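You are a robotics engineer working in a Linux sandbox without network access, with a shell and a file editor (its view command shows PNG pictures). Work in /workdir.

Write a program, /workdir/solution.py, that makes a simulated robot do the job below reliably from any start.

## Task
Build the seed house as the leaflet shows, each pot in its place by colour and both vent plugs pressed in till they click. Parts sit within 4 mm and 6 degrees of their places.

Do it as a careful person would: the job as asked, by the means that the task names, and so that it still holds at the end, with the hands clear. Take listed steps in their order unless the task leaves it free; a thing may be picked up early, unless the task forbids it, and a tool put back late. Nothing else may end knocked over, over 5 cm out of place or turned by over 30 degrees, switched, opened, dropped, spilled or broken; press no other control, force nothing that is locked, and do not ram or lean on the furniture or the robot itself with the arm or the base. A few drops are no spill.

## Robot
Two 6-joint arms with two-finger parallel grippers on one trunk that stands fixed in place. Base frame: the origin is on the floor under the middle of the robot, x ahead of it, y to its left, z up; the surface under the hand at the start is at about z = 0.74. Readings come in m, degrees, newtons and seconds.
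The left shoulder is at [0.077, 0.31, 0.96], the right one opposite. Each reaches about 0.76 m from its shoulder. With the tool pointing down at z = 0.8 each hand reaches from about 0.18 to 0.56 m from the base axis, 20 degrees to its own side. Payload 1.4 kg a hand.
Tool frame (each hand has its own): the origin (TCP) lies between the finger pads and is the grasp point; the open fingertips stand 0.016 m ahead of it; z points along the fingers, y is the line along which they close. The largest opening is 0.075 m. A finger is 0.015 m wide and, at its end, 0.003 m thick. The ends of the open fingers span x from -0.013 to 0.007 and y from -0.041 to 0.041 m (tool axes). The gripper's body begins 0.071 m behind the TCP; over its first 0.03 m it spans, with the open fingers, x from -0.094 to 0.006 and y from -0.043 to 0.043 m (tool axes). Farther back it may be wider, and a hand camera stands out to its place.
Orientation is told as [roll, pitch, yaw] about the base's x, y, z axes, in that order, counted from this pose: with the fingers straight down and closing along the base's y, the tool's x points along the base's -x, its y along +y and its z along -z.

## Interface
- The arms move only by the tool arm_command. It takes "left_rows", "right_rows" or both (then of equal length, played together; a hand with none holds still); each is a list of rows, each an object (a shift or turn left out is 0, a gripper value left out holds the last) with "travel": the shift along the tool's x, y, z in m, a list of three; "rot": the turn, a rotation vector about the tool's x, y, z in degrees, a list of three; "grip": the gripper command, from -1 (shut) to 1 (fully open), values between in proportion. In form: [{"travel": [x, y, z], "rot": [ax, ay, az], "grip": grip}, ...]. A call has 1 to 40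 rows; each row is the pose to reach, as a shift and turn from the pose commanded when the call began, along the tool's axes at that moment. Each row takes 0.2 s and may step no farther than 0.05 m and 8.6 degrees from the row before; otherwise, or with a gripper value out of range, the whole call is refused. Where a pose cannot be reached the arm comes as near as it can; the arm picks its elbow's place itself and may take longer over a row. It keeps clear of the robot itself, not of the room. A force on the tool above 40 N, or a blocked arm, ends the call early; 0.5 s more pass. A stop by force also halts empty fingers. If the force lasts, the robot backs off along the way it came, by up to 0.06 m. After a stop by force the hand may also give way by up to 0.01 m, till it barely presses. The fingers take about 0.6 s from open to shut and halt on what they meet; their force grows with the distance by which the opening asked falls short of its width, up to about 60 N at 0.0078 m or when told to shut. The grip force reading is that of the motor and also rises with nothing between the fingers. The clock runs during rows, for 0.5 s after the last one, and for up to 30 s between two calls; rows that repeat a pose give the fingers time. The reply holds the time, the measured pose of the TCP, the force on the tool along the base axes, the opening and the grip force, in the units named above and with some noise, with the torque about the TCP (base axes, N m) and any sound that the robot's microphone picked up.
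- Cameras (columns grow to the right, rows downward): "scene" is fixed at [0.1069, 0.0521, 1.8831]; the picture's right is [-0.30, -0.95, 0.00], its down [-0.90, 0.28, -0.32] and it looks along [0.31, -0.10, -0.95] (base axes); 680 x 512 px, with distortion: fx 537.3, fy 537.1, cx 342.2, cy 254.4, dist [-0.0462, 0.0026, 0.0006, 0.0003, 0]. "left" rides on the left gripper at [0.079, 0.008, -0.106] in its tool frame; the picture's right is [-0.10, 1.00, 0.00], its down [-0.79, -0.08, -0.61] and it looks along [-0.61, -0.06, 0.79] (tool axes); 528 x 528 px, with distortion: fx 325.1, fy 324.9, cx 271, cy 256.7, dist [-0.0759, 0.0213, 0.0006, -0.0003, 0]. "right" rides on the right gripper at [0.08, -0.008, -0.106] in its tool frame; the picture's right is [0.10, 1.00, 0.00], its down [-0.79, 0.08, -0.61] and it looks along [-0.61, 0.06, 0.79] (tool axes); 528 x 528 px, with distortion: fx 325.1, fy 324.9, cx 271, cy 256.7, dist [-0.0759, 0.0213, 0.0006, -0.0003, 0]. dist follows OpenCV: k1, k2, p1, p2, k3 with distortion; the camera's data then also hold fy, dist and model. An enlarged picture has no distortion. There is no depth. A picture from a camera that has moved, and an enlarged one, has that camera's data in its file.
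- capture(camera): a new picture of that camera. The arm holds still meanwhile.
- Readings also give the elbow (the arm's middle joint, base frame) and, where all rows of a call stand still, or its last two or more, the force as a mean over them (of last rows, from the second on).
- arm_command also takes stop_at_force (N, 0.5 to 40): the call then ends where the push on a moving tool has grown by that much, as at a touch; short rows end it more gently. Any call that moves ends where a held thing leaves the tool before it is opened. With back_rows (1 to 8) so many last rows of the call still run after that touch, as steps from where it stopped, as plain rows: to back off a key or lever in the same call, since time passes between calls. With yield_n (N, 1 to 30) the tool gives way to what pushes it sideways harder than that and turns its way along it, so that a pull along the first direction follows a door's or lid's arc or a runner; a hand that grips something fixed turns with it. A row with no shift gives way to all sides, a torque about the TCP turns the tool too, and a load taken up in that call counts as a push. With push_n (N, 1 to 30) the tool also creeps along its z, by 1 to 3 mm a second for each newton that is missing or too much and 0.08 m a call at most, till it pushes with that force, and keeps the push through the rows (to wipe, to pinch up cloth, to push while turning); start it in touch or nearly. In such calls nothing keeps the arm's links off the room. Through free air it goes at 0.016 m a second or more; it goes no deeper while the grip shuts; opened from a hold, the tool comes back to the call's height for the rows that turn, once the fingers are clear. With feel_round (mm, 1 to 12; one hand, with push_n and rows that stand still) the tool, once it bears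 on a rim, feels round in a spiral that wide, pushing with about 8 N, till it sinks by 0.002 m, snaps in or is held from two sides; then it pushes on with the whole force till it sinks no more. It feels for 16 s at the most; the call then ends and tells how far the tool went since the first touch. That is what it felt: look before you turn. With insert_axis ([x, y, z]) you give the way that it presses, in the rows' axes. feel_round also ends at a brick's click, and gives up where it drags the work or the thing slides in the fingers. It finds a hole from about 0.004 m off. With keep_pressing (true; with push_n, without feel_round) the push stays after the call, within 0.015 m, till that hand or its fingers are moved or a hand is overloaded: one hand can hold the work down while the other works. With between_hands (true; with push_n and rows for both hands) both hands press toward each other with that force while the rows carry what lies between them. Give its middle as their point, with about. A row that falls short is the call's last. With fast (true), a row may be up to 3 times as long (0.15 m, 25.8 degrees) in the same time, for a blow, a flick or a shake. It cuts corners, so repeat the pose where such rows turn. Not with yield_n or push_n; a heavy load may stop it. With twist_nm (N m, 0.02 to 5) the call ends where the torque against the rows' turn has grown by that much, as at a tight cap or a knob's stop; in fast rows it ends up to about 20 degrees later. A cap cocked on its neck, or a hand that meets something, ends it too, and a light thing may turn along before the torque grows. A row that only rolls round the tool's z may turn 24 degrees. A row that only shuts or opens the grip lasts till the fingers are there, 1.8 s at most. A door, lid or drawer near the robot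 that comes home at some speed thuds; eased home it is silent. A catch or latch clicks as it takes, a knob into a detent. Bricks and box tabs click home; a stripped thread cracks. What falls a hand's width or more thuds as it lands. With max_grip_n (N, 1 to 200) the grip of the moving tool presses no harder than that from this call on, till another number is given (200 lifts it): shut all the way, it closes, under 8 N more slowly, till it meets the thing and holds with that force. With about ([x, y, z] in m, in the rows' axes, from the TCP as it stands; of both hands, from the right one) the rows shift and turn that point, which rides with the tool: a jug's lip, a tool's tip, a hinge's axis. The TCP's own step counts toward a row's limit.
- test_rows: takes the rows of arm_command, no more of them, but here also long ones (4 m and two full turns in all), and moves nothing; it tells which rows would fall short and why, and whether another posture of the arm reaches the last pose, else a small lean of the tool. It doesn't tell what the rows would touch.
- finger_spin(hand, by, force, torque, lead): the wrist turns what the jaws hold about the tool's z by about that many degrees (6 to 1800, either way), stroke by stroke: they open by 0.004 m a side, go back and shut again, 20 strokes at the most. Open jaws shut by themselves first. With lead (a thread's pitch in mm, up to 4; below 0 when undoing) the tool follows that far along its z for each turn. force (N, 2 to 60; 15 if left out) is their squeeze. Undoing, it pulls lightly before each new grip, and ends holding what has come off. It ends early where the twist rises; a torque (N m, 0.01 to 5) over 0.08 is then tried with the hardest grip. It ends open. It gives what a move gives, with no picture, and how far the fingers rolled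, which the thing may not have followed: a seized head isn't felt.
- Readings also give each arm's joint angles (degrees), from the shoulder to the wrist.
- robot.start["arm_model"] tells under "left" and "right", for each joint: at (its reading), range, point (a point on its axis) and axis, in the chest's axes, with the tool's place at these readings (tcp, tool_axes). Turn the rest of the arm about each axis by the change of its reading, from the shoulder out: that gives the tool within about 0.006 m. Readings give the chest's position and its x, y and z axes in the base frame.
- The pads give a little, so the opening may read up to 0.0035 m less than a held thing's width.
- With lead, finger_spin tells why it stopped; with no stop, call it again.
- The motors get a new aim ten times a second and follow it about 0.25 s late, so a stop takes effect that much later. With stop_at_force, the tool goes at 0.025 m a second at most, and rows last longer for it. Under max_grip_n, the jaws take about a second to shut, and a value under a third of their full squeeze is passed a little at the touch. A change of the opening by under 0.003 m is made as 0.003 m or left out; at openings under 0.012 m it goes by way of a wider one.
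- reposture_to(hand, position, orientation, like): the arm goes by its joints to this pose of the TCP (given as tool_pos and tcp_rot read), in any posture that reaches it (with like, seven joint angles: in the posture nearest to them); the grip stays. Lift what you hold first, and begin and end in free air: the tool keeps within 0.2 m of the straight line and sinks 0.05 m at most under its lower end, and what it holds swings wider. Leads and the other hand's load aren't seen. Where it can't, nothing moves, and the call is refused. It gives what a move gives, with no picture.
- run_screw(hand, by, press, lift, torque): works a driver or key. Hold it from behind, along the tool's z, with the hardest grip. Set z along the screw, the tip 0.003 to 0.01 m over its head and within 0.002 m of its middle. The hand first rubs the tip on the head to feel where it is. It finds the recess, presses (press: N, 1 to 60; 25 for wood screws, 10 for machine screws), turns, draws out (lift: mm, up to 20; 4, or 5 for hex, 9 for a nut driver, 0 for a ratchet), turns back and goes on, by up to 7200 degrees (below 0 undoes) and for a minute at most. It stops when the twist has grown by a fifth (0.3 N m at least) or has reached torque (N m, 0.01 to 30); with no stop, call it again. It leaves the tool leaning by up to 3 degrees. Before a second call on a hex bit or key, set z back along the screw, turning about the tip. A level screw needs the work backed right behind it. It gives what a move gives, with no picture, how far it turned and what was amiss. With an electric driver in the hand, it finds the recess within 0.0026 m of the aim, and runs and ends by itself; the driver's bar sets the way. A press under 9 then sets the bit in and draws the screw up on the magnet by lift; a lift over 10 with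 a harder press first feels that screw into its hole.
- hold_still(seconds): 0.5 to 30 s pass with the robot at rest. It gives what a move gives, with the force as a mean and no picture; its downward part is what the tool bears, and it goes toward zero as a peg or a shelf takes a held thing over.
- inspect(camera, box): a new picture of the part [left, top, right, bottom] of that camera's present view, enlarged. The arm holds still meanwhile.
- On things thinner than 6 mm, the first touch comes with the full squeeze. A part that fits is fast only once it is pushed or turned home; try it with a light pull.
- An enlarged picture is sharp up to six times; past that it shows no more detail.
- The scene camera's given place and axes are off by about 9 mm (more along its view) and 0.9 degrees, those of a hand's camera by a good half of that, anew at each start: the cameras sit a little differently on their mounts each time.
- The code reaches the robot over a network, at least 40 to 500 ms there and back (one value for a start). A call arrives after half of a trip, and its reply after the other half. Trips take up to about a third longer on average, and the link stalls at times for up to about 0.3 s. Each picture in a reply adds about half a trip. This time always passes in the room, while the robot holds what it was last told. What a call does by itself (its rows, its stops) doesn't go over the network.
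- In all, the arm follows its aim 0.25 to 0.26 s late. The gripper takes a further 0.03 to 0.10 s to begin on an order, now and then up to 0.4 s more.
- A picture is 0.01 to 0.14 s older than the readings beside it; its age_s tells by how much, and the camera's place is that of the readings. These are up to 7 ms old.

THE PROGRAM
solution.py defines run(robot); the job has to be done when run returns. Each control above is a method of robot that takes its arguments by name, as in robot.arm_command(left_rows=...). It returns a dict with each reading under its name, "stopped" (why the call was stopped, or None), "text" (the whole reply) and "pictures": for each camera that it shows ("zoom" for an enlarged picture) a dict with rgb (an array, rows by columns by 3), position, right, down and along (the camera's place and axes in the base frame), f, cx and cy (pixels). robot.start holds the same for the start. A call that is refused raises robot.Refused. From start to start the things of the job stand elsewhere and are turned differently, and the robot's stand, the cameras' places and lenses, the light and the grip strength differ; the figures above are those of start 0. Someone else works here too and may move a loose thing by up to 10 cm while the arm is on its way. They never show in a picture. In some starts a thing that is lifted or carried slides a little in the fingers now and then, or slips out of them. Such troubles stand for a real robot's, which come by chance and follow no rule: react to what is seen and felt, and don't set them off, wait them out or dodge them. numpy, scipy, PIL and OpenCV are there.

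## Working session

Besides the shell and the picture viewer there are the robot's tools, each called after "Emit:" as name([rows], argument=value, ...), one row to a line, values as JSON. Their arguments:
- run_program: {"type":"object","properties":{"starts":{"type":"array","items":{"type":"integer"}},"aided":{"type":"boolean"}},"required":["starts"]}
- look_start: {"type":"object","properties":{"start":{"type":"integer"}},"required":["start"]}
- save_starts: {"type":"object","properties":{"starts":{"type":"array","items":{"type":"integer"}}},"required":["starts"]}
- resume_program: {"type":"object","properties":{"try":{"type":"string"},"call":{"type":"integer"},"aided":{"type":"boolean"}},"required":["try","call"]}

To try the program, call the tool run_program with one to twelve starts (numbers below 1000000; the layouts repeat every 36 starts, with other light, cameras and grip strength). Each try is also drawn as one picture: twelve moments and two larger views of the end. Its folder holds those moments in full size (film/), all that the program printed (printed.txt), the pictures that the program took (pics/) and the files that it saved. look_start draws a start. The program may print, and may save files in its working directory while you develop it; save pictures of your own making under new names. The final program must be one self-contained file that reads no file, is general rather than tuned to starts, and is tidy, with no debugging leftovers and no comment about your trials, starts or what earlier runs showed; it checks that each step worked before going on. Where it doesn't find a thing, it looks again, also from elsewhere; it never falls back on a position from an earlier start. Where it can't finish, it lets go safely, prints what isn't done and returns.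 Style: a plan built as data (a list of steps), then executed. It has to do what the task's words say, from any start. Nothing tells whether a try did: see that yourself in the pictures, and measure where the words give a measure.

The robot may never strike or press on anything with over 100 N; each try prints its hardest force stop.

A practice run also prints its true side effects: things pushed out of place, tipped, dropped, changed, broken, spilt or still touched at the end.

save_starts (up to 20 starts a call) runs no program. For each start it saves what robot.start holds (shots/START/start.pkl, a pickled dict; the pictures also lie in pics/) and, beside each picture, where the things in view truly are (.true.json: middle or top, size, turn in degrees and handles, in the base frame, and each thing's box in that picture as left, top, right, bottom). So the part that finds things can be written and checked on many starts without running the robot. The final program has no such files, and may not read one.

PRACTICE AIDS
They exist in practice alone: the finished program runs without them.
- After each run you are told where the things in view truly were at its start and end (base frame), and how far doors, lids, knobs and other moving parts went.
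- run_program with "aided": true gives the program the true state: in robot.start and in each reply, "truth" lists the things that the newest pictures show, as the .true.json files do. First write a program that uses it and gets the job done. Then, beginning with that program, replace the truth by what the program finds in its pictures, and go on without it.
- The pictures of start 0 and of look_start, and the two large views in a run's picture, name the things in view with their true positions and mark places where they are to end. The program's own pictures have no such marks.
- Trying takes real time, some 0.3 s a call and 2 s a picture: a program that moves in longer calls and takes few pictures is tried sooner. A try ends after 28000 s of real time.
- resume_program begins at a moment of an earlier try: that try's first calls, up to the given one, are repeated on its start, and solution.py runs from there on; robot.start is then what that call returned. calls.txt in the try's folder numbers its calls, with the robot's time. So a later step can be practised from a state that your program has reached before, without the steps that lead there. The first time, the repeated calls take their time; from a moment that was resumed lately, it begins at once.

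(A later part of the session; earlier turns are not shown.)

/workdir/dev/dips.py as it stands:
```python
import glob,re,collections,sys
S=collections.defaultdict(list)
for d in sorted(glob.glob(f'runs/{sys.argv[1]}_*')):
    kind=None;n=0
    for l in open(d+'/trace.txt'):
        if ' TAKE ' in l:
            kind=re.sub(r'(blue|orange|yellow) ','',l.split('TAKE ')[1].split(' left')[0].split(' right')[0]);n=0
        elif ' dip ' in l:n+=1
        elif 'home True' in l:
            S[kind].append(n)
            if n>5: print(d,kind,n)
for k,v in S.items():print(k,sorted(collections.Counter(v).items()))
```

Emit:
run_program(starts=[140,142,144,146,149,150,152,154,157,160,164,167])

```text
start 140: the program ran to its end; ended at 965 s after 512 calls; force stops 0; side effects: none; picture: runs/050_start140/film.png
truly, at the start (base frame, m): seed house base middle [0.459, 0.096, 0.754], turned -89.0 degrees; seedling pot middle [0.245, 0.235, 0.763], turned 30.0 degrees; seedling pot middle [0.49, 0.273, 0.763], turned -41.0 degrees; seedling pot middle [0.299, 0.361, 0.763], turned -156.0 degrees; seedling pot middle [0.47, 0.368, 0.763], turned 53.0 degrees; seedling pot middle [0.392, 0.35, 0.763], turned 94.0 degrees; seedling pot middle [0.362, 0.272, 0.763], turned 160.0 degrees; corner post middle [0.541, -0.294, 0.808], turned -104.0 degrees; corner post middle [0.592, -0.306, 0.808], turned -104.0 degrees; corner post middle [0.491, -0.281, 0.808], turned -104.0 degrees; corner post middle [0.44, -0.269, 0.808], turned -104.0 degrees; long pane middle [0.532, -0.187, 0.796], turned 17.0 degrees; long pane middle [0.522, -0.153, 0.796], turned 17.0 degrees; short pane middle [0.511, -0.118, 0.796], turned 17.0 degrees; short pane middle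 [0.501, -0.084, 0.796], turned 17.0 degrees; seed house roof middle [0.416, 0.56, 0.758], turned 142.0 degrees
truly, at the end (base frame, m): seed house base middle [0.313, -0.021, 0.754], turned -90.0 degrees; seedling pot middle [0.281, -0.021, 0.773], turned -30.0 degrees; seedling pot middle [0.282, -0.084, 0.773], turned -175.0 degrees; seedling pot middle [0.281, 0.043, 0.773], turned 175.0 degrees; corner post middle [0.39, -0.126, 0.808], turned -90.0 degrees; corner post middle [0.24, -0.127, 0.808], turned -90.0 degrees; corner post middle [0.239, 0.083, 0.808], turned 0.0 degrees; corner post middle [0.389, 0.084, 0.808], turned 1.0 degrees; long pane middle [0.389, -0.021, 0.818], turned 90.0 degrees; long pane middle [0.239, -0.022, 0.818], turned 90.0 degrees; short pane middle [0.314, 0.084, 0.818], turned 0.0 degrees; short pane middle [0.314, -0.127, 0.818], turned 1.0 degrees; seed house roof middle [0.315, -0.022, 0.881], turned 90.0 degrees; vent plug middle [0.316, -0.09, 0.882], turned -69.0 degrees; vent plug middle [0.315, 0.046, 0.882], turned -126.0 degrees; post holder middle [0.515, -0.287, 0.753], turned -104.0 degrees
The seed house is built.

start 142: the program ran to its end; ended at 1343 s after 635 calls; force stops 0; side effects: none; picture: runs/050_start142/film.png
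truly, at the start (base frame, m): seed house base middle [0.464, 0.0, 0.754], turned -90.0 degrees; seedling pot middle [0.281, 0.011, 0.763], turned 43.0 degrees; seedling pot middle [0.551, 0.208, 0.763], turned -29.0 degrees; seedling pot middle [0.285, 0.182, 0.763], turned -4.0 degrees; seedling pot middle [0.535, 0.311, 0.763], turned 136.0 degrees; seedling pot middle [0.353, 0.293, 0.763], turned -102.0 degrees; seedling pot middle [0.458, 0.2, 0.763], turned 146.0 degrees; corner post middle [0.524, -0.379, 0.808], turned -68.0 degrees; corner post middle [0.572, -0.359, 0.808], turned -68.0 degrees; corner post middle [0.475, -0.398, 0.808], turned -68.0 degrees; corner post middle [0.427, -0.417, 0.808], turned -68.0 degrees; long pane middle [0.406, -0.274, 0.796], turned 3.0 degrees; long pane middle [0.404, -0.238, 0.796], turned 3.0 degrees; short pane middle [0.402, -0.202, 0.796], turned 3.0 degrees; short pane middle [0.4, -0.166, 0.796], turned 3.0 degrees; seed house roof middle [0.457, 0.456, 0.758], turned -178.0 degrees
truly, at the end (base frame, m): seed house base middle [0.335, 0.0, 0.754], turned -89.0 degrees; seedling pot middle [0.365, 0.064, 0.773], turned 16.0 degrees; seedling pot middle [0.305, -0.064, 0.773], turned -57.0 degrees; seedling pot middle [0.368, -0.063, 0.773], turned -48.0 degrees; seedling pot middle [0.301, 0.064, 0.773], turned 123.0 degrees; seedling pot middle [0.303, 0.0, 0.773], turned 125.0 degrees; seedling pot middle [0.368, 0.002, 0.773], turned 102.0 degrees; corner post middle [0.414, -0.104, 0.808], turned -89.0 degrees; corner post middle [0.263, -0.107, 0.808], turned -89.0 degrees; corner post middle [0.409, 0.106, 0.808], turned 1.0 degrees; long pane middle [0.411, 0.0, 0.818], turned 91.0 degrees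; short pane middle [0.334, 0.105, 0.818], turned 1.0 degrees; short pane middle [0.339, -0.106, 0.818], turned 2.0 degrees; seed house roof middle [0.337, -0.001, 0.881], turned 91.0 degrees; vent plug middle [0.335, 0.067, 0.882], turned -54.0 degrees; vent plug middle [0.339, -0.069, 0.882], turned 165.0 degrees
The seed house is built.

start 144: the program ran to its end; ended at 1023 s after 584 calls; force stops 0; side effects: none; picture: runs/050_start144/film.png
truly, at the start (base frame, m): seed house base middle [0.5, -0.016, 0.754], turned 17.0 degrees; seedling pot middle [0.279, 0.008, 0.763], turned 113.0 degrees; seedling pot middle [0.476, 0.172, 0.763], turned -38.0 degrees; seedling pot middle [0.371, 0.351, 0.763], turned 139.0 degrees; seedling pot middle [0.503, 0.279, 0.763], turned 78.0 degrees; seedling pot middle [0.402, 0.271, 0.763], turned -133.0 degrees; seedling pot middle [0.312, 0.174, 0.763], turned 158.0 degrees; corner post middle [0.447, -0.399, 0.808], turned -92.0 degrees; corner post middle [0.499, -0.401, 0.808], turned -92.0 degrees; corner post middle [0.395, -0.397, 0.808], turned -92.0 degrees; corner post middle [0.343, -0.395, 0.808], turned -92.0 degrees; long pane middle [0.436, -0.294, 0.796], turned -5.0 degrees; long pane middle [0.439, -0.258, 0.796], turned -5.0 degrees; short pane middle [0.442, -0.222, 0.796], turned -5.0 degrees; short pane middle [0.445, -0.187, 0.796], turned -5.0 degrees; seed house roof middle [0.544, 0.467, 0.758], turned -70.0 degrees
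truly, at the end (base frame, m): seed house base middle [0.354, -0.044, 0.754], turned -1.0 degrees; seedling pot middle [0.291, -0.009, 0.773], turned 126.0 degrees; seedling pot middle [0.417, -0.075, 0.773], turned -69.0 degrees; seedling pot middle [0.418, -0.011, 0.773], turned 108.0 degrees; seedling pot middle [0.29, -0.073, 0.773], turned 32.0 degrees; seedling pot middle [0.353, -0.074, 0.773], turned -179.0 degrees; seedling pot middle [0.354, -0.009, 0.773], turned 158.0 degrees; corner post middle [0.25, 0.033, 0.808], turned -1.0 degrees; corner post middle [0.459, -0.119, 0.808], turned -91.0 degrees; corner post middle [0.248, -0.117, 0.808], turned -1.0 degrees; corner post middle [0.46, 0.031, 0.808], turned -91.0 degrees; long pane middle [0.356, 0.032, 0.818], turned 0.0 degrees; long pane middle [0.354, -0.118, 0.818], turned -1.0 degrees; short pane middle [0.46, -0.044, 0.818], turned 89.0 degrees; short pane middle [0.249, -0.042, 0.818], turned 89.0 degrees; seed house roof middle [0.355, -0.044, 0.881], turned 179.0 degrees
The seed house is built.

start 146: the program ran to its end; ended at 1100 s after 561 calls; force stops 0; side effects: none; picture: runs/050_start146/film.png
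truly, at the start (base frame, m): seed house base middle [0.495, 0.036, 0.754], turned 87.0 degrees; seedling pot middle [0.226, 0.125, 0.763], turned -10.0 degrees; seedling pot middle [0.353, 0.135, 0.763], turned -3.0 degrees; seedling pot middle [0.379, 0.375, 0.763], turned 21.0 degrees; seedling pot middle [0.466, 0.292, 0.763], turned -23.0 degrees; seedling pot middle [0.222, 0.261, 0.763], turned 93.0 degrees; seedling pot middle [0.33, 0.237, 0.763], turned 132.0 degrees; corner post middle [0.465, -0.349, 0.808], turned -65.0 degrees; corner post middle [0.512, -0.327, 0.808], turned -65.0 degrees; corner post middle [0.418, -0.371, 0.808], turned -65.0 degrees; corner post middle [0.371, -0.393, 0.808], turned -65.0 degrees; long pane middle [0.392, -0.246, 0.796], turned -4.0 degrees; long pane middle [0.394, -0.21, 0.796], turned -4.0 degrees; short pane middle [0.396, -0.174, 0.796], turned -4.0 degrees; short pane middle [0.398, -0.138, 0.796], turned -4.0 degrees; seed house roof middle [0.397, 0.549, 0.758], turned 167.0 degrees
truly, at the end (base frame, m): seed house base middle [0.35, 0.039, 0.754], turned 81.0 degrees; seedling pot middle [0.379, 0.034, 0.773], turned 55.0 degrees; seedling pot middle [0.316, 0.045, 0.773], turned -57.0 degrees; seedling pot middle [0.326, 0.108, 0.773], turned -79.0 degrees; seedling pot middle [0.37, -0.029, 0.773], turned -78.0 degrees; seedling pot middle [0.306, -0.018, 0.773], turned 10.0 degrees; seedling pot middle [0.39, 0.096, 0.773], turned 117.0 degrees; corner post middle [0.406, -0.077, 0.808], turned -99.0 degrees; corner post middle [0.258, -0.053, 0.808], turned -9.0 degrees; corner post middle [0.292, 0.155, 0.808], turned -9.0 degrees; corner post middle [0.44, 0.13, 0.808], turned -10.0 degrees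; long pane middle [0.423, 0.026, 0.818], turned 81.0 degrees; long pane middle [0.275, 0.05, 0.818], turned 81.0 degrees; short pane middle [0.333, -0.066, 0.818], turned -9.0 degrees; short pane middle [0.366, 0.143, 0.818], turned -9.0 degrees; seed house roof middle [0.35, 0.038, 0.881], turned 81.0 degrees
set the back row of pots: the orange pot is not where it was
The seed house is built.

start 149: the program ran to its end; ended at 1276 s after 585 calls; force stops 0; side effects: none; picture: runs/050_start149/film.png
truly, at the start (base frame, m): seed house base middle [0.464, 0.0, 0.754], turned -90.0 degrees; seedling pot middle [0.284, 0.194, 0.763], turned -158.0 degrees; seedling pot middle [0.484, 0.191, 0.763], turned -81.0 degrees; seedling pot middle [0.285, 0.299, 0.763], turned -54.0 degrees; seedling pot middle [0.507, 0.287, 0.763], turned -63.0 degrees; seedling pot middle [0.377, 0.259, 0.763], turned 87.0 degrees; seedling pot middle [0.288, 0.1, 0.763], turned 172.0 degrees; corner post middle [0.507, -0.41, 0.808], turned -86.0 degrees; corner post middle [0.558, -0.406, 0.808], turned -86.0 degrees; corner post middle [0.455, -0.413, 0.808], turned -86.0 degrees; corner post middle [0.403, -0.417, 0.808], turned -86.0 degrees; long pane middle [0.386, -0.297, 0.796], turned -5.0 degrees; long pane middle [0.389, -0.261, 0.796], turned -5.0 degrees; short pane middle [0.392, -0.225, 0.796], turned -5.0 degrees; short pane middle [0.394, -0.189, 0.796], turned -5.0 degrees; seed house roof middle [0.487, 0.447, 0.758], turned 14.0 degrees
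truly, at the end (base frame, m): seed house base middle [0.333, -0.022, 0.754], turned -91.0 degrees; seedling pot middle [0.366, 0.043, 0.773], turned -174.0 degrees; seedling pot middle [0.3, -0.084, 0.773], turned 113.0 degrees; seedling pot middle [0.302, 0.043, 0.773], turned -85.0 degrees; seedling pot middle [0.364, -0.085, 0.773], turned -124.0 degrees; seedling pot middle [0.301, -0.02, 0.773], turned -49.0 degrees; seedling pot middle [0.365, -0.022, 0.773], turned 108.0 degrees; corner post middle [0.407, -0.128, 0.808], turned -91.0 degrees; corner post middle [0.257, -0.126, 0.808], turned -91.0 degrees; corner post middle [0.261, 0.085, 0.808], turned -2.0 degrees; corner post middle [0.411, 0.082, 0.808], turned -1.0 degrees; long pane middle [0.408, -0.024, 0.818], turned 89.0 degrees; long pane middle [0.258, -0.021, 0.818], turned 89.0 degrees; short pane middle [0.336, 0.083, 0.818], turned -1.0 degrees; short pane middle [0.332, -0.127, 0.818], turned -1.0 degrees; seed house roof middle [0.333, -0.022, 0.881], turned -91.0 degrees
put the roof on: the base is not where it was
The seed house is built.

start 150: the program ran to its end; ended at 1104 s after 539 calls; force stops 0; side effects: none; picture: runs/050_start150/film.png
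truly, at the start (base frame, m): seed house base middle [0.446, -0.002, 0.754], turned -91.0 degrees; seedling pot middle [0.275, 0.147, 0.763], turned 137.0 degrees; seedling pot middle [0.471, 0.175, 0.763], turned -42.0 degrees; seedling pot middle [0.312, 0.266, 0.763], turned -175.0 degrees; seedling pot middle [0.493, 0.284, 0.763], turned 34.0 degrees; seedling pot middle [0.398, 0.288, 0.763], turned 96.0 degrees; seedling pot middle [0.35, 0.194, 0.763], turned 174.0 degrees; corner post middle [0.418, -0.385, 0.808], turned -74.0 degrees; corner post middle [0.468, -0.371, 0.808], turned -74.0 degrees; corner post middle [0.368, -0.4, 0.808], turned -74.0 degrees; corner post middle [0.318, -0.414, 0.808], turned -74.0 degrees; long pane middle [0.481, -0.289, 0.796], turned 13.0 degrees; long pane middle [0.473, -0.253, 0.796], turned 13.0 degrees; short pane middle [0.465, -0.218, 0.796], turned 13.0 degrees; short pane middle [0.458, -0.183, 0.796], turned 13.0 degrees; seed house roof middle [0.395, 0.48, 0.758], turned -68.0 degrees
truly, at the end (base frame, m): seed house base middle [0.321, -0.02, 0.754], turned -90.0 degrees; seedling pot middle [0.289, -0.018, 0.773], turned 77.0 degrees; seedling pot middle [0.29, -0.082, 0.773], turned -163.0 degrees; seedling pot middle [0.29, 0.045, 0.773], turned 169.0 degrees; seedling pot middle [0.352, -0.083, 0.773], turned -57.0 degrees; seedling pot middle [0.353, 0.044, 0.773], turned 50.0 degrees; seedling pot middle [0.353, -0.019, 0.773], turned 128.0 degrees; corner post middle [0.246, -0.124, 0.808], turned 0.0 degrees; corner post middle [0.396, -0.126, 0.808], turned -90.0 degrees; corner post middle [0.247, 0.085, 0.808], turned 0.0 degrees; corner post middle [0.398, 0.084, 0.808], turned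 0.0 degrees; long pane middle [0.396, -0.021, 0.818], turned 90.0 degrees; short pane middle [0.323, 0.084, 0.818], turned -1.0 degrees; short pane middle [0.322, -0.125, 0.818], turned -1.0 degrees; seed house roof middle [0.322, -0.019, 0.881], turned 90.0 degrees; vent plug middle [0.322, 0.049, 0.882], turned 106.0 degrees
The seed house is built.

start 152: the program ran to its end; ended at 1022 s after 520 calls; force stops 0; side effects: none; picture: runs/050_start152/film.png
truly, at the start (base frame, m): seed house base middle [0.428, 0.064, 0.754], turned -1.0 degrees; seedling pot middle [0.316, 0.233, 0.763], turned -74.0 degrees; seedling pot middle [0.479, 0.242, 0.763], turned -50.0 degrees; seedling pot middle [0.275, 0.324, 0.763], turned 2.0 degrees; seedling pot middle [0.495, 0.353, 0.763], turned -10.0 degrees; seedling pot middle [0.397, 0.321, 0.763], turned 126.0 degrees; seedling pot middle [0.401, 0.22, 0.763], turned 149.0 degrees; corner post middle [0.561, -0.32, 0.808], turned -115.0 degrees; corner post middle [0.608, -0.341, 0.808], turned -115.0 degrees; corner post middle [0.513, -0.298, 0.808], turned -115.0 degrees; corner post middle [0.466, -0.276, 0.808], turned -115.0 degrees; long pane middle [0.465, -0.185, 0.796], turned -4.0 degrees; long pane middle [0.467, -0.149, 0.796], turned -4.0 degrees; short pane middle [0.47, -0.113, 0.796], turned -4.0 degrees; short pane middle [0.473, -0.077, 0.796], turned -4.0 degrees; seed house roof middle [0.416, 0.531, 0.758], turned -86.0 degrees
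truly, at the end (base frame, m): seed house base middle [0.371, 0.061, 0.754], turned 19.0 degrees; seedling pot middle [0.299, 0.071, 0.773], turned -100.0 degrees; seedling pot middle [0.441, 0.053, 0.773], turned -75.0 degrees; seedling pot middle [0.419, 0.113, 0.773], turned -24.0 degrees; seedling pot middle [0.32, 0.012, 0.773], turned -67.0 degrees; seedling pot middle [0.381, 0.032, 0.773], turned 100.0 degrees; seedling pot middle [0.359, 0.092, 0.773], turned -159.0 degrees; corner post middle [0.247, 0.098, 0.808], turned 19.0 degrees; corner post middle [0.297, -0.044, 0.808], turned -71.0 degrees; corner post middle [0.495, 0.025, 0.808], turned -71.0 degrees; corner post middle [0.445, 0.167, 0.808], turned -71.0 degrees; long pane middle [0.346, 0.132, 0.818], turned 19.0 degrees; long pane middle [0.396, -0.009, 0.818], turned 19.0 degrees; short pane middle [0.272, 0.026, 0.818], turned 109.0 degrees; short pane middle [0.47, 0.096, 0.818], turned -71.0 degrees; seed house roof middle [0.372, 0.062, 0.881], turned -161.0 degrees
set the plugs in the vents: the fingers have missed the plug
The seed house is built.

start 154: the program ran to its end; ended at 1293 s after 613 calls; force stops 1, the hardest at 40 N; side effects: none; picture: runs/050_start154/film.png
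truly, at the start (base frame, m): seed house base middle [0.489, -0.073, 0.754], turned 10.0 degrees; seedling pot middle [0.295, 0.025, 0.763], turned -46.0 degrees; seedling pot middle [0.474, 0.121, 0.763], turned -31.0 degrees; seedling pot middle [0.29, 0.114, 0.763], turned 90.0 degrees; seedling pot middle [0.481, 0.227, 0.763], turned 40.0 degrees; seedling pot middle [0.306, 0.183, 0.763], turned -40.0 degrees; seedling pot middle [0.386, 0.109, 0.763], turned -126.0 degrees; corner post middle [0.52, -0.446, 0.808], turned -101.0 degrees; corner post middle [0.571, -0.456, 0.808], turned -101.0 degrees; corner post middle [0.469, -0.436, 0.808], turned -101.0 degrees; corner post middle [0.418, -0.426, 0.808], turned -101.0 degrees; long pane middle [0.517, -0.342, 0.796], turned 2.0 degrees; long pane middle [0.515, -0.306, 0.796], turned 2.0 degrees; short pane middle [0.514, -0.27, 0.796], turned 2.0 degrees; short pane middle [0.513, -0.234, 0.796], turned 2.0 degrees; seed house roof middle [0.411, 0.412, 0.758], turned 152.0 degrees
truly, at the end (base frame, m): seed house base middle [0.356, -0.064, 0.754], turned -1.0 degrees; seedling pot middle [0.354, -0.095, 0.773], turned -152.0 degrees; seedling pot middle [0.419, -0.095, 0.773], turned -61.0 degrees; seedling pot middle [0.29, -0.093, 0.773], turned 74.0 degrees; seedling pot middle [0.42, -0.031, 0.773], turned 25.0 degrees; seedling pot middle [0.292, -0.028, 0.773], turned -131.0 degrees; seedling pot middle [0.355, -0.03, 0.773], turned -97.0 degrees; corner post middle [0.252, 0.014, 0.808], turned -1.0 degrees; corner post middle [0.249, -0.136, 0.808], turned -91.0 degrees; corner post middle [0.459, -0.14, 0.808], turned -91.0 degrees; corner post middle [0.462, 0.009, 0.808], turned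 -91.0 degrees; long pane middle [0.358, 0.011, 0.818], turned -1.0 degrees; long pane middle [0.355, -0.139, 0.818], turned -1.0 degrees; short pane middle [0.46, -0.065, 0.818], turned 89.0 degrees; short pane middle [0.251, -0.062, 0.818], turned 89.0 degrees; seed house roof middle [0.357, -0.064, 0.881], turned 179.0 degrees
stand the posts in their sockets: the right arm fell short: stopped in row 2 (right hand): the force on the tool passed its limit at 40 N (the readings are from after the stop); the commanded pose is now the measured one
The seed house is built.

start 157: the program ran to its end; ended at 1470 s after 864 calls; force stops 0; side effects: none; picture: runs/050_start157/film.png
truly, at the start (base frame, m): seed house base middle [0.324, 0.095, 0.754], turned 94.0 degrees; seedling pot middle [0.285, 0.295, 0.763], turned -24.0 degrees; seedling pot middle [0.566, 0.238, 0.763], turned 42.0 degrees; seedling pot middle [0.282, 0.443, 0.763], turned -38.0 degrees; seedling pot middle [0.494, 0.352, 0.763], turned 59.0 degrees; seedling pot middle [0.488, 0.264, 0.763], turned 75.0 degrees; seedling pot middle [0.377, 0.322, 0.763], turned 154.0 degrees; corner post middle [0.374, -0.239, 0.808], turned -91.0 degrees; corner post middle [0.426, -0.24, 0.808], turned -91.0 degrees; corner post middle [0.322, -0.239, 0.808], turned -91.0 degrees; corner post middle [0.27, -0.238, 0.808], turned -91.0 degrees; long pane middle [0.513, -0.133, 0.796], turned -8.0 degrees; long pane middle [0.519, -0.098, 0.796], turned -8.0 degrees; short pane middle [0.524, -0.062, 0.796], turned -8.0 degrees; short pane middle [0.529, -0.026, 0.796], turned -8.0 degrees; seed house roof middle [0.495, 0.606, 0.758], turned 33.0 degrees
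truly, at the end (base frame, m): seed house base middle [0.32, 0.09, 0.754], turned 96.0 degrees; seedling pot middle [0.293, 0.024, 0.773], turned -32.0 degrees; seedling pot middle [0.343, 0.158, 0.773], turned 93.0 degrees; seedling pot middle [0.28, 0.152, 0.773], turned -151.0 degrees; seedling pot middle [0.357, 0.031, 0.773], turned 35.0 degrees; seedling pot middle [0.35, 0.095, 0.773], turned 172.0 degrees; seedling pot middle [0.287, 0.088, 0.773], turned 85.0 degrees; corner post middle [0.405, -0.006, 0.808], turned 6.0 degrees; corner post middle [0.255, -0.022, 0.808], turned 6.0 degrees; corner post middle [0.233, 0.187, 0.808], turned -84.0 degrees; corner post middle [0.382, 0.202, 0.808], turned -84.0 degrees; long pane middle [0.394, 0.098, 0.818], turned 96.0 degrees; long pane middle [0.244, 0.083, 0.818], turned 96.0 degrees; short pane middle [0.331, -0.014, 0.818], turned 6.0 degrees; short pane middle [0.308, 0.195, 0.818], turned 6.0 degrees; seed house roof middle [0.319, 0.091, 0.881], turned -84.0 degrees
stand the posts in their sockets: the post does not go in
stand the posts in their sockets: the post does not go in
The seed house is built.

start 160: the program ran to its end; ended at 1244 s after 508 calls; force stops 0; side effects: none; picture: runs/050_start160/film.png
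truly, at the start (base frame, m): seed house base middle [0.5, -0.011, 0.754], turned -15.0 degrees; seedling pot middle [0.294, 0.136, 0.763], turned -155.0 degrees; seedling pot middle [0.496, 0.171, 0.763], turned -48.0 degrees; seedling pot middle [0.323, 0.288, 0.763], turned -165.0 degrees; seedling pot middle [0.466, 0.258, 0.763], turned 53.0 degrees; seedling pot middle [0.393, 0.256, 0.763], turned 98.0 degrees; seedling pot middle [0.412, 0.176, 0.763], turned 149.0 degrees; corner post middle [0.51, -0.414, 0.808], turned -102.0 degrees; corner post middle [0.561, -0.425, 0.808], turned -102.0 degrees; corner post middle [0.459, -0.403, 0.808], turned -102.0 degrees; corner post middle [0.409, -0.392, 0.808], turned -102.0 degrees; long pane middle [0.445, -0.288, 0.796], turned 4.0 degrees; long pane middle [0.442, -0.252, 0.796], turned 4.0 degrees; short pane middle [0.439, -0.216, 0.796], turned 4.0 degrees; short pane middle [0.437, -0.18, 0.796], turned 4.0 degrees; seed house roof middle [0.437, 0.436, 0.758], turned -3.0 degrees
truly, at the end (base frame, m): seed house base middle [0.289, -0.038, 0.754], turned 2.0 degrees; seedling pot middle [0.223, -0.006, 0.773], turned 177.0 degrees; seedling pot middle [0.353, -0.067, 0.773], turned 179.0 degrees; seedling pot middle [0.224, -0.071, 0.773], turned -149.0 degrees; seedling pot middle [0.35, -0.002, 0.773], turned 54.0 degrees; seedling pot middle [0.289, -0.068, 0.773], turned -20.0 degrees; seedling pot middle [0.286, -0.005, 0.773], turned -179.0 degrees; corner post middle [0.186, -0.116, 0.808], turned -179.0 degrees; corner post middle [0.36, 0.215, 0.802], turned -179.0 degrees; corner post middle [0.396, -0.109, 0.808], turned -88.0 degrees; corner post middle [0.391, 0.041, 0.808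], turned -89.0 degrees; long pane middle [0.445, -0.288, 0.796], turned 4.0 degrees; long pane middle [0.442, -0.252, 0.796], turned 4.0 degrees; short pane middle [0.439, -0.216, 0.796], turned 4.0 degrees; short pane middle [0.437, -0.18, 0.796], turned 4.0 degrees; seed house roof middle [0.437, 0.436, 0.758], turned -3.0 degrees
set the back row of pots: the base is not where it was
set the front row of pots: the base is not where it was
stand the posts in their sockets: the left arm fell short: out of reach
stand the posts in their sockets: the left arm fell short: out of reach
stand the posts in their sockets: the right arm fell short: out of reach
stand the posts in their sockets: the right arm fell short: out of reach
stand the posts in their sockets: the right arm fell short: out of reach
stand the posts in their sockets: the right arm fell short: out of reach
stand the posts in their sockets: the left arm fell short: out of reach
stand the posts in their sockets: the left arm fell short: out of reach
Not done: stand the posts in their sockets; slide the long panes in; slide the short panes in; put the roof on; set the plugs in the vents; press the plugs till they click; take the hands away

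start 164: the program ran to its end; ended at 1095 s after 650 calls; force stops 0; side effects: none; picture: runs/050_start164/film.png
truly, at the start (base frame, m): seed house base middle [0.457, 0.088, 0.754], turned -2.0 degrees; seedling pot middle [0.36, 0.361, 0.763], turned -155.0 degrees; seedling pot middle [0.466, 0.253, 0.763], turned -12.0 degrees; seedling pot middle [0.299, 0.275, 0.763], turned -142.0 degrees; seedling pot middle [0.469, 0.378, 0.763], turned 28.0 degrees; seedling pot middle [0.376, 0.446, 0.763], turned -113.0 degrees; seedling pot middle [0.388, 0.265, 0.763], turned 149.0 degrees; corner post middle [0.567, -0.32, 0.808], turned -115.0 degrees; corner post middle [0.614, -0.342, 0.808], turned -115.0 degrees; corner post middle [0.52, -0.298, 0.808], turned -115.0 degrees; corner post middle [0.473, -0.276, 0.808], turned -115.0 degrees; long pane middle [0.44, -0.182, 0.796], turned -6.0 degrees; long pane middle [0.445, -0.146, 0.796], turned -6.0 degrees; short pane middle [0.449, -0.11, 0.796], turned -6.0 degrees; short pane middle [0.453, -0.075, 0.796], turned -6.0 degrees; seed house roof middle [0.588, 0.6, 0.758], turned 147.0 degrees
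truly, at the end (base frame, m): seed house base middle [0.369, 0.06, 0.754], turned 21.0 degrees; seedling pot middle [0.379, 0.031, 0.773], turned 167.0 degrees; seedling pot middle [0.438, 0.054, 0.773], turned -36.0 degrees; seedling pot middle [0.416, 0.113, 0.773], turned -152.0 degrees; seedling pot middle [0.319, 0.009, 0.773], turned -86.0 degrees; seedling pot middle [0.296, 0.069, 0.773], turned 178.0 degrees; seedling pot middle [0.356, 0.091, 0.773], turned 139.0 degrees; corner post middle [0.297, -0.047, 0.808], turned 21.0 degrees; corner post middle [0.493, 0.028, 0.808], turned -69.0 degrees; long pane middle [0.396, -0.009, 0.818], turned 21.0 degrees; short pane middle [0.467, 0.098, 0.818], turned -69.0 degrees; seed house roof middle [0.368, 0.06, 0.881], turned 21.0 degrees; vent plug middle [0.305, 0.036, 0.882], turned 72.0 degrees; vent plug middle [0.432, 0.084, 0.882], turned 165.0 degrees; post holder middle [0.54, -0.31, 0.753], turned -115.0 degrees
The seed house is built.

start 167: the program ran to its end; ended at 4551 s after 2988 calls; force stops 2, the hardest at 40 N; side effects: none; picture: runs/050_start167/film.png
truly, at the start (base frame, m): seed house base middle [0.503, -0.016, 0.754], turned -90.0 degrees; seedling pot middle [0.354, 0.0, 0.763], turned -35.0 degrees; seedling pot middle [0.559, 0.182, 0.763], turned -22.0 degrees; seedling pot middle [0.337, 0.23, 0.763], turned -150.0 degrees; seedling pot middle [0.518, 0.29, 0.763], turned 61.0 degrees; seedling pot middle [0.441, 0.293, 0.763], turned 74.0 degrees; seedling pot middle [0.412, 0.19, 0.763], turned 1.0 degrees; corner post middle [0.494, -0.383, 0.808], turned -82.0 degrees; corner post middle [0.546, -0.376, 0.808], turned -82.0 degrees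; corner post middle [0.443, -0.391, 0.808], turned -82.0 degrees; corner post middle [0.391, -0.398, 0.808], turned -82.0 degrees; long pane middle [0.534, -0.292, 0.796], turned -3.0 degrees; long pane middle [0.536, -0.256, 0.796], turned -3.0 degrees; short pane middle [0.538, -0.22, 0.796], turned -3.0 degrees; short pane middle [0.539, -0.184, 0.796], turned -3.0 degrees; seed house roof middle [0.496, 0.501, 0.758], turned 44.0 degrees
truly, at the end (base frame, m): seed house base middle [0.368, -0.063, 0.754], turned -87.0 degrees; seedling pot middle [0.337, -0.066, 0.773], turned -107.0 degrees; seedling pot middle [0.339, -0.129, 0.773], turned -138.0 degrees; seedling pot middle [0.333, 0.0, 0.773], turned -148.0 degrees; seedling pot middle [0.404, -0.127, 0.773], turned 4.0 degrees; seedling pot middle [0.399, 0.003, 0.773], turned 77.0 degrees; seedling pot middle [0.401, -0.063, 0.773], turned -42.0 degrees; corner post middle [0.45, -0.167, 0.809], turned -177.0 degrees; corner post middle [0.299, -0.175, 0.809], turned 93.0 degrees; corner post middle [0.289, 0.038, 0.809], turned -87.0 degrees; corner post middle [0.439, 0.046, 0.809], turned 3.0 degrees; long pane middle [0.444, -0.058, 0.818], turned 93.0 degrees; long pane middle [0.295, -0.066, 0.818], turned 93.0 degrees; short pane middle [0.364, 0.042, 0.818], turned 3.0 degrees; short pane middle [0.375, -0.172, 0.818], turned 3.0 degrees; seed house roof middle [0.371, -0.045, 0.88], turned -87.0 degrees
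stand the posts in their sockets: the post does not go in
stand the posts in their sockets: the right arm fell short: stopped in row 2 (right hand): the force on the tool passed its limit at 40 N (the readings are from after the stop); the commanded pose is now the measured one
stand the posts in their sockets: the post does not go in
stand the posts in their sockets: the post does not go in
stand the posts in their sockets: the post does not go in
stand the posts in their sockets: the post does not go in
stand the posts in their sockets: the post does not go in
stand the posts in their sockets: the post does not go in
stand the posts in their sockets: the post does not go in
stand the posts in their sockets: the post does not go in
stand the posts in their sockets: the right arm fell short: stopped in row 2 (right hand): the force on the tool passed its limit at 40 N (the readings are from after the stop); the commanded pose is now the measured one
put the roof on: the left arm fell short: out of reach
set the plugs in the vents: the plug does not go in
set the plugs in the vents: the plug does not go in
press the plugs till they click: the plug has not clicked
The seed house is built.
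```

```bash
cd /workdir; python3 dev/dips.py 050; grep -v " fit \|STATE\| obs \| dip " runs/050_start160/trace.txt | cut -c1-230 | head -120
```

```text
runs/050_start154 post 7
runs/050_start157 post 15
runs/050_start157 post 16
runs/050_start167 post 22
runs/050_start167 post 11
runs/050_start167 plug 10
pot [(1, 70), (2, 2)]
post [(1, 28), (2, 5), (3, 6), (4, 1), (5, 2), (7, 1), (11, 1), (15, 1), (16, 1), (22, 1)]
long pane [(1, 18), (2, 2), (3, 1), (4, 1)]
short pane [(1, 17), (2, 3), (4, 1), (5, 1)]
roof [(1, 5), (2, 2), (3, 1), (5, 3)]
plug [(1, 20), (4, 1), (10, 1)]
   0 STEP learn how the cameras sit cpu 0
   4 STEP find the base cpu 1
   7 STEP learn the arms' errors cpu 2
  32 STEP find the parts cpu 13
  52 STEP find the base's front cpu 23
  54 STEP set the base within reach cpu 24
  54 SLIDE left [ 0.5  -0.01] -15.0 [ 0.35 -0.04] 0.0 lean 15.0
  59   closed 0.0279 off [ 1.2  0.  -1.6  0.  -0.3  0.1]
  61   let go [ 5.8 -2.6  4.1] [-1.   1.   1.3 -0.5 -1.6 -0.2]
  64   slid [ 2.4  0.6  0.  -0.   0.   1.7]
  64 STEP set the back row of pots cpu 59
  64 TAKE blue pot left cost 0.08 lean 0 [0.29 0.14] -> [ 0.29 -0.01  0.75]
  68   closed 0.0422 off [ 2.6 -1.5  2.2 -0.1 -0.7 -0. ]
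  72   TROUBLE the base is not where it was
  78   FOUND base [0.289, -0.034, 0.74] 0.0
  90    home True [-1.4  0.6  2.3  0.5  0.6  0. ]
  90   let go [ 0.8 -2.4  4.4] [ 0.3  0.8  1.5 -2.1  0.4 -0. ]
  93   SEATED blue pot [-0.7  0.4  1.4 -1.1 -0.5 -0. ]
  93 TAKE orange pot left cost 0.09 lean 0 [0.41 0.18] -> [ 0.29 -0.    0.75]
  97   closed 0.0424 off [ 2.9 -1.7  1.7 -0.  -0.5  0.2]
 107    home True [-0.1  0.3 -0.5  0.1  0.1 -0.1]
 107   let go [-0.4 -0.8  4.3] [ 0.2  0.9  0.7 -0.8 -0.3  0.2]
 110   SEATED orange pot [-0.3  0.7 -0.5 -0.3  0.1 -0. ]
 110 TAKE yellow pot left cost 0.09 lean 0 [0.46 0.26] -> [ 0.35 -0.    0.75]
 114   closed 0.0422 off [ 2.4  0.   1.1 -0.  -0.3  0.3]
 124    home True [-0.3  1.  -0.8  0.  -0.   0. ]
 124   let go [-1.4 -0.3  2.7] [ 0.   1.1  0.3 -0.4 -0.3  0.4]
 127   SEATED yellow pot [-0.3  0.7 -0.4 -0.5  0.1 -0. ]
 127 STEP set the front row of pots cpu 78
 127 TAKE yellow pot left cost 0.29 lean 10 [0.32 0.29] -> [ 0.23 -0.07  0.75]
 131   closed 0.0422 off [ 2.3 -0.6  0.7 -0.  -0.3  0.1]
 142   TROUBLE the base is not where it was
 147   FOUND base [0.287, -0.031, 0.742] 0.0
 156    home True [-0.9 -0.9  3.5  0.1  0.4 -0. ]
 156   let go [ 1.4 -2.4  4.9] [ 0.2  1.   1.4 -1.6 -0.1  0.4]
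 159   TROUBLE the base is not where it was
 161   SEATED yellow pot [-0.6 -0.  -0.4 -0.3 -0.5  0. ]
 161 TAKE blue pot left cost 0.24 lean 0 [0.39 0.26] -> [ 0.29 -0.06  0.75]
 165   closed 0.0424 off [ 4.  -1.1  2.6 -0.3 -0.6  0.3]
 175    home True [ 0.2 -1.2  1.3 -0.2  0.5 -0.1]
 175   let go [ 2.  -4.9  4.5] [-0.1  0.8  1.3 -1.6  0.2 -0.3]
 178   SEATED blue pot [-0.1 -0.9  0.9  0.7 -1.3 -0. ]
 178 TAKE orange pot left cost 0.23 lean 0 [0.49 0.17] -> [ 0.35 -0.06  0.75]
 182   closed 0.042 off [ 2.  -0.5  2.4 -0.2 -0.4  0.3]
 192    home True [-0.2 -0.6  0.7 -0.3  0.2 -0.1]
 192   let go [ 1.1 -3.6  5.1] [ 0.3  0.9  1.1 -1.3  0.3  0.3]
 195   SEATED orange pot [ 0.1 -0.4  1.5  0.6 -1.  -0. ]
 195 STEP stand the posts in their sockets cpu 104
 195 TAKE post right cost 0.03 lean 15 [ 0.41 -0.4 ] -> [0.39 0.05 0.75]
 200   closed 0.0193 off [-2.7  0.   2.8 -0.3  0.5 -0.1]
 210    home True [-0.3  0.2  1.5  0.   0.1 -0.2]
 210   let go [1.5 1.8 4.2] [-0.2  1.1  0.8 -0.9  0.6 -0.6]
 213   SEATED post [-0.3  0.3  0.1  0.1  0.3  0.2]
 213 TAKE post right cost 0.01 lean 10 [ 0.46 -0.41] -> [ 0.39 -0.1   0.75]
 217   closed 0.0193 off [-1.7  0.   2.4 -0.2  0.5  0.2]
 228    home True [-2.2 -0.7 -1.7  0.1  0.3  0.1]
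 228   let go [1.3 0.9 2.9] [-0.3  0.6  0.9 -0.3  0.7  0.5]
 231   SEATED post [-0.6  1.  -1.1  0.   0.1  0.3]
 231 TAKE post right cost 0.21 lean 0 [ 0.51 -0.42] -> [ 0.18 -0.11  0.75]
 235   closed 0.0193 off [-0.  -0.3  0.1  0.1 -0.1  0.3]
 245    home True [ 0.7 -1.9  0.2 -0.1  0.1 -0.1]
 245   let go [3.1 0.9 7.3] [ 0.3  0.7  1.2 -0.9 -0.3  0.4]
 248   SEATED post [-0.   0.   0.3  0.2 -0.3  0. ]
 248 TAKE post right cost 0.56 lean 20 [ 0.56 -0.43] -> [0.26 0.16 0.74]
 252   closed 0.0191 off [ 1.9 -0.   0.1 -0.1 -0.2 -0.2]
 258   let go [1.3 2.7 5.2] [ 0.1  1.4  0.8 -1.6 -0.4 -0.3]
 261 TAKE post left cost 0.53 lean 0 [0.26 0.16] -> [0.18 0.04 0.75]
 266   closed 0.0193 off [ 0.   3.8  2.1  0.7 -0.2  0.4]
 277   ! arm_command None ["left hand out of reach, approached as far as the arm can: row 1 (row 1: the arm would meet the robot's body; short by 0.008 m and 2.0 degrees)"]
 278   TROUBLE the left arm fell short: out of reach
 284   FOUND base [0.288, -0.033, 0.742] 0.0
 287   let go [ 0.5 -0.9  3.9] [ 0.3  0.9  0.6 -0.8 -0.6  0.6]
 290 TAKE post left cost 1.00 lean 0 [0.36 0.21] -> [0.18 0.04 0.75]
 296   closed 0.0191 off [ 0.   2.8  2.2  0.2 -0.1  0.2]
 306   ! arm_command None ["left hand out of reach, approached as far as the arm can: row 1 (row 1: the arm would meet the robot's body; short by 0.009 m and 2.0 degrees)"]
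 307   TROUBLE the left arm fell short: out of reach
 312   let go [0.4 0.  4. ] [-0.4  0.8  0.6 -0.9 -0.5  0.1]
 315 TAKE post left cost 0.46 lean 25 [0.36 0.21] -> [ 0.24 -0.21  0.74]
 319   closed 0.0191 off [0.  3.1 2.7 0.6 0.  0.2]
 324   let go [ 1.8 -9.2  2.3] [ 0.3 -0.1  1.  -1.2  0.6 -0.3]
 327 TAKE post right cost 0.41 lean 0 [ 0.23 -0.22] -> [0.18 0.04 0.75]
 334   closed 0.0193 off [-2.3  0.   0.9 -0.3  0.4  0. ]
 373   ! arm_command None ["right hand out of reach, approached as far as the arm can: row 1 (row 1: the arm would meet the robot's body; short by 0.01 m and 2.0 degrees)"]
 374   TROUBLE the right arm fell short: out of reach
 388   ! arm_command None ["right hand out of reach, approached as far as the arm can: row 1 (row 1: the arm would meet the robot's body; short by 0.012 m and 2.0 degrees)"]
 389   TROUBLE the right arm fell short: out of reach
 394   let go [ 1.  -0.1  7.2] [-0.2  0.3  1.4 -1.4  0.6  0.4]
 397 TAKE post right cost 1.60 lean 0 [ 0.26 -0.34] -> [0.18 0.04 0.75]
 401   closed 0.0193 off [-2.5  0.   1.4  0.1  0.6 -0. ]
 409   ! arm_command None ["right hand out of reach, approached as far as the arm can: row 1 (row 1: the arm would meet the robot's body; short by 0.008 m and 1.0 degrees)"]
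 410   TROUBLE the right arm fell short: out of reach
 415   let go [-0.1 -2.9  6.9] [ 0.1  0.9  0.8 -1.3  0.9  0.4]
 418 TAKE post right cost 2.20 lean 0 [ 0.26 -0.34] -> [0.18 0.04 0.75]
 422   closed 0.0193 off [-2.2  0.   1.6  0.2  0.2  0. ]
 431   ! arm_command None ["right hand out of reach, approached as far as the arm can: row 1 (row 1: the arm would meet the robot's body; short by 0.012 m and 2.0 degrees)"]
 432   TROUBLE the right arm fell short: out of reach
 437   let go [ 0.6 -1.2  4.5] [ 0.3  0.7  1.  -1.3  0.7  0.6]
 440 TAKE post right cost 1.64 lean 10 [ 0.26 -0.34] -> [0.24 0.14 0.74]
 444   closed 0.0193 off [-0.  -0.2  2.6  0.3  0.7  0.2]
 450   let go [0.1 3.3 5. ] [-0.4  1.2  1.  -1.6 -0.5 -0.4]
 453 TAKE post left cost 1.60 lean 0 [0.23 0.14] -> [0.18 0.04 0.75]
 460   closed 0.0193 off [-0.  -0.5  2.  -0.4 -0.3  0.7]
 476   ! arm_command None ["left hand out of reach, approached as far as the arm can: row 1 (row 1: the arm would meet the robot's body; short by 0.007 m and 0.0 degrees)"]
 477   TROUBLE the left arm fell short: out of reach
 482   let go [-0.2  0.1  3.2] [ 0.2  0.9  0.6 -0.8 -0.6 -0. ]
 485 TAKE post left cost 2.19 lean 0 [0.36 0.21] -> [0.18 0.04 0.75]
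 489   closed 0.0191 off [-0.  -2.1  2.  -0.4 -0.1  0.2]
 500   ! arm_command None ["left hand out of reach, approached as far as the arm can: row 1 (row 1: the arm would meet the robot's body; short by 0.009 m and 2.0 degrees)"]
 501   TROUBLE the left arm fell short: out of reach
 504   let go [ 0.7 -1.3  4.4] [ 0.2  0.8  0.7 -0.9 -0.6  0.4]
 508 END cpu 173
```

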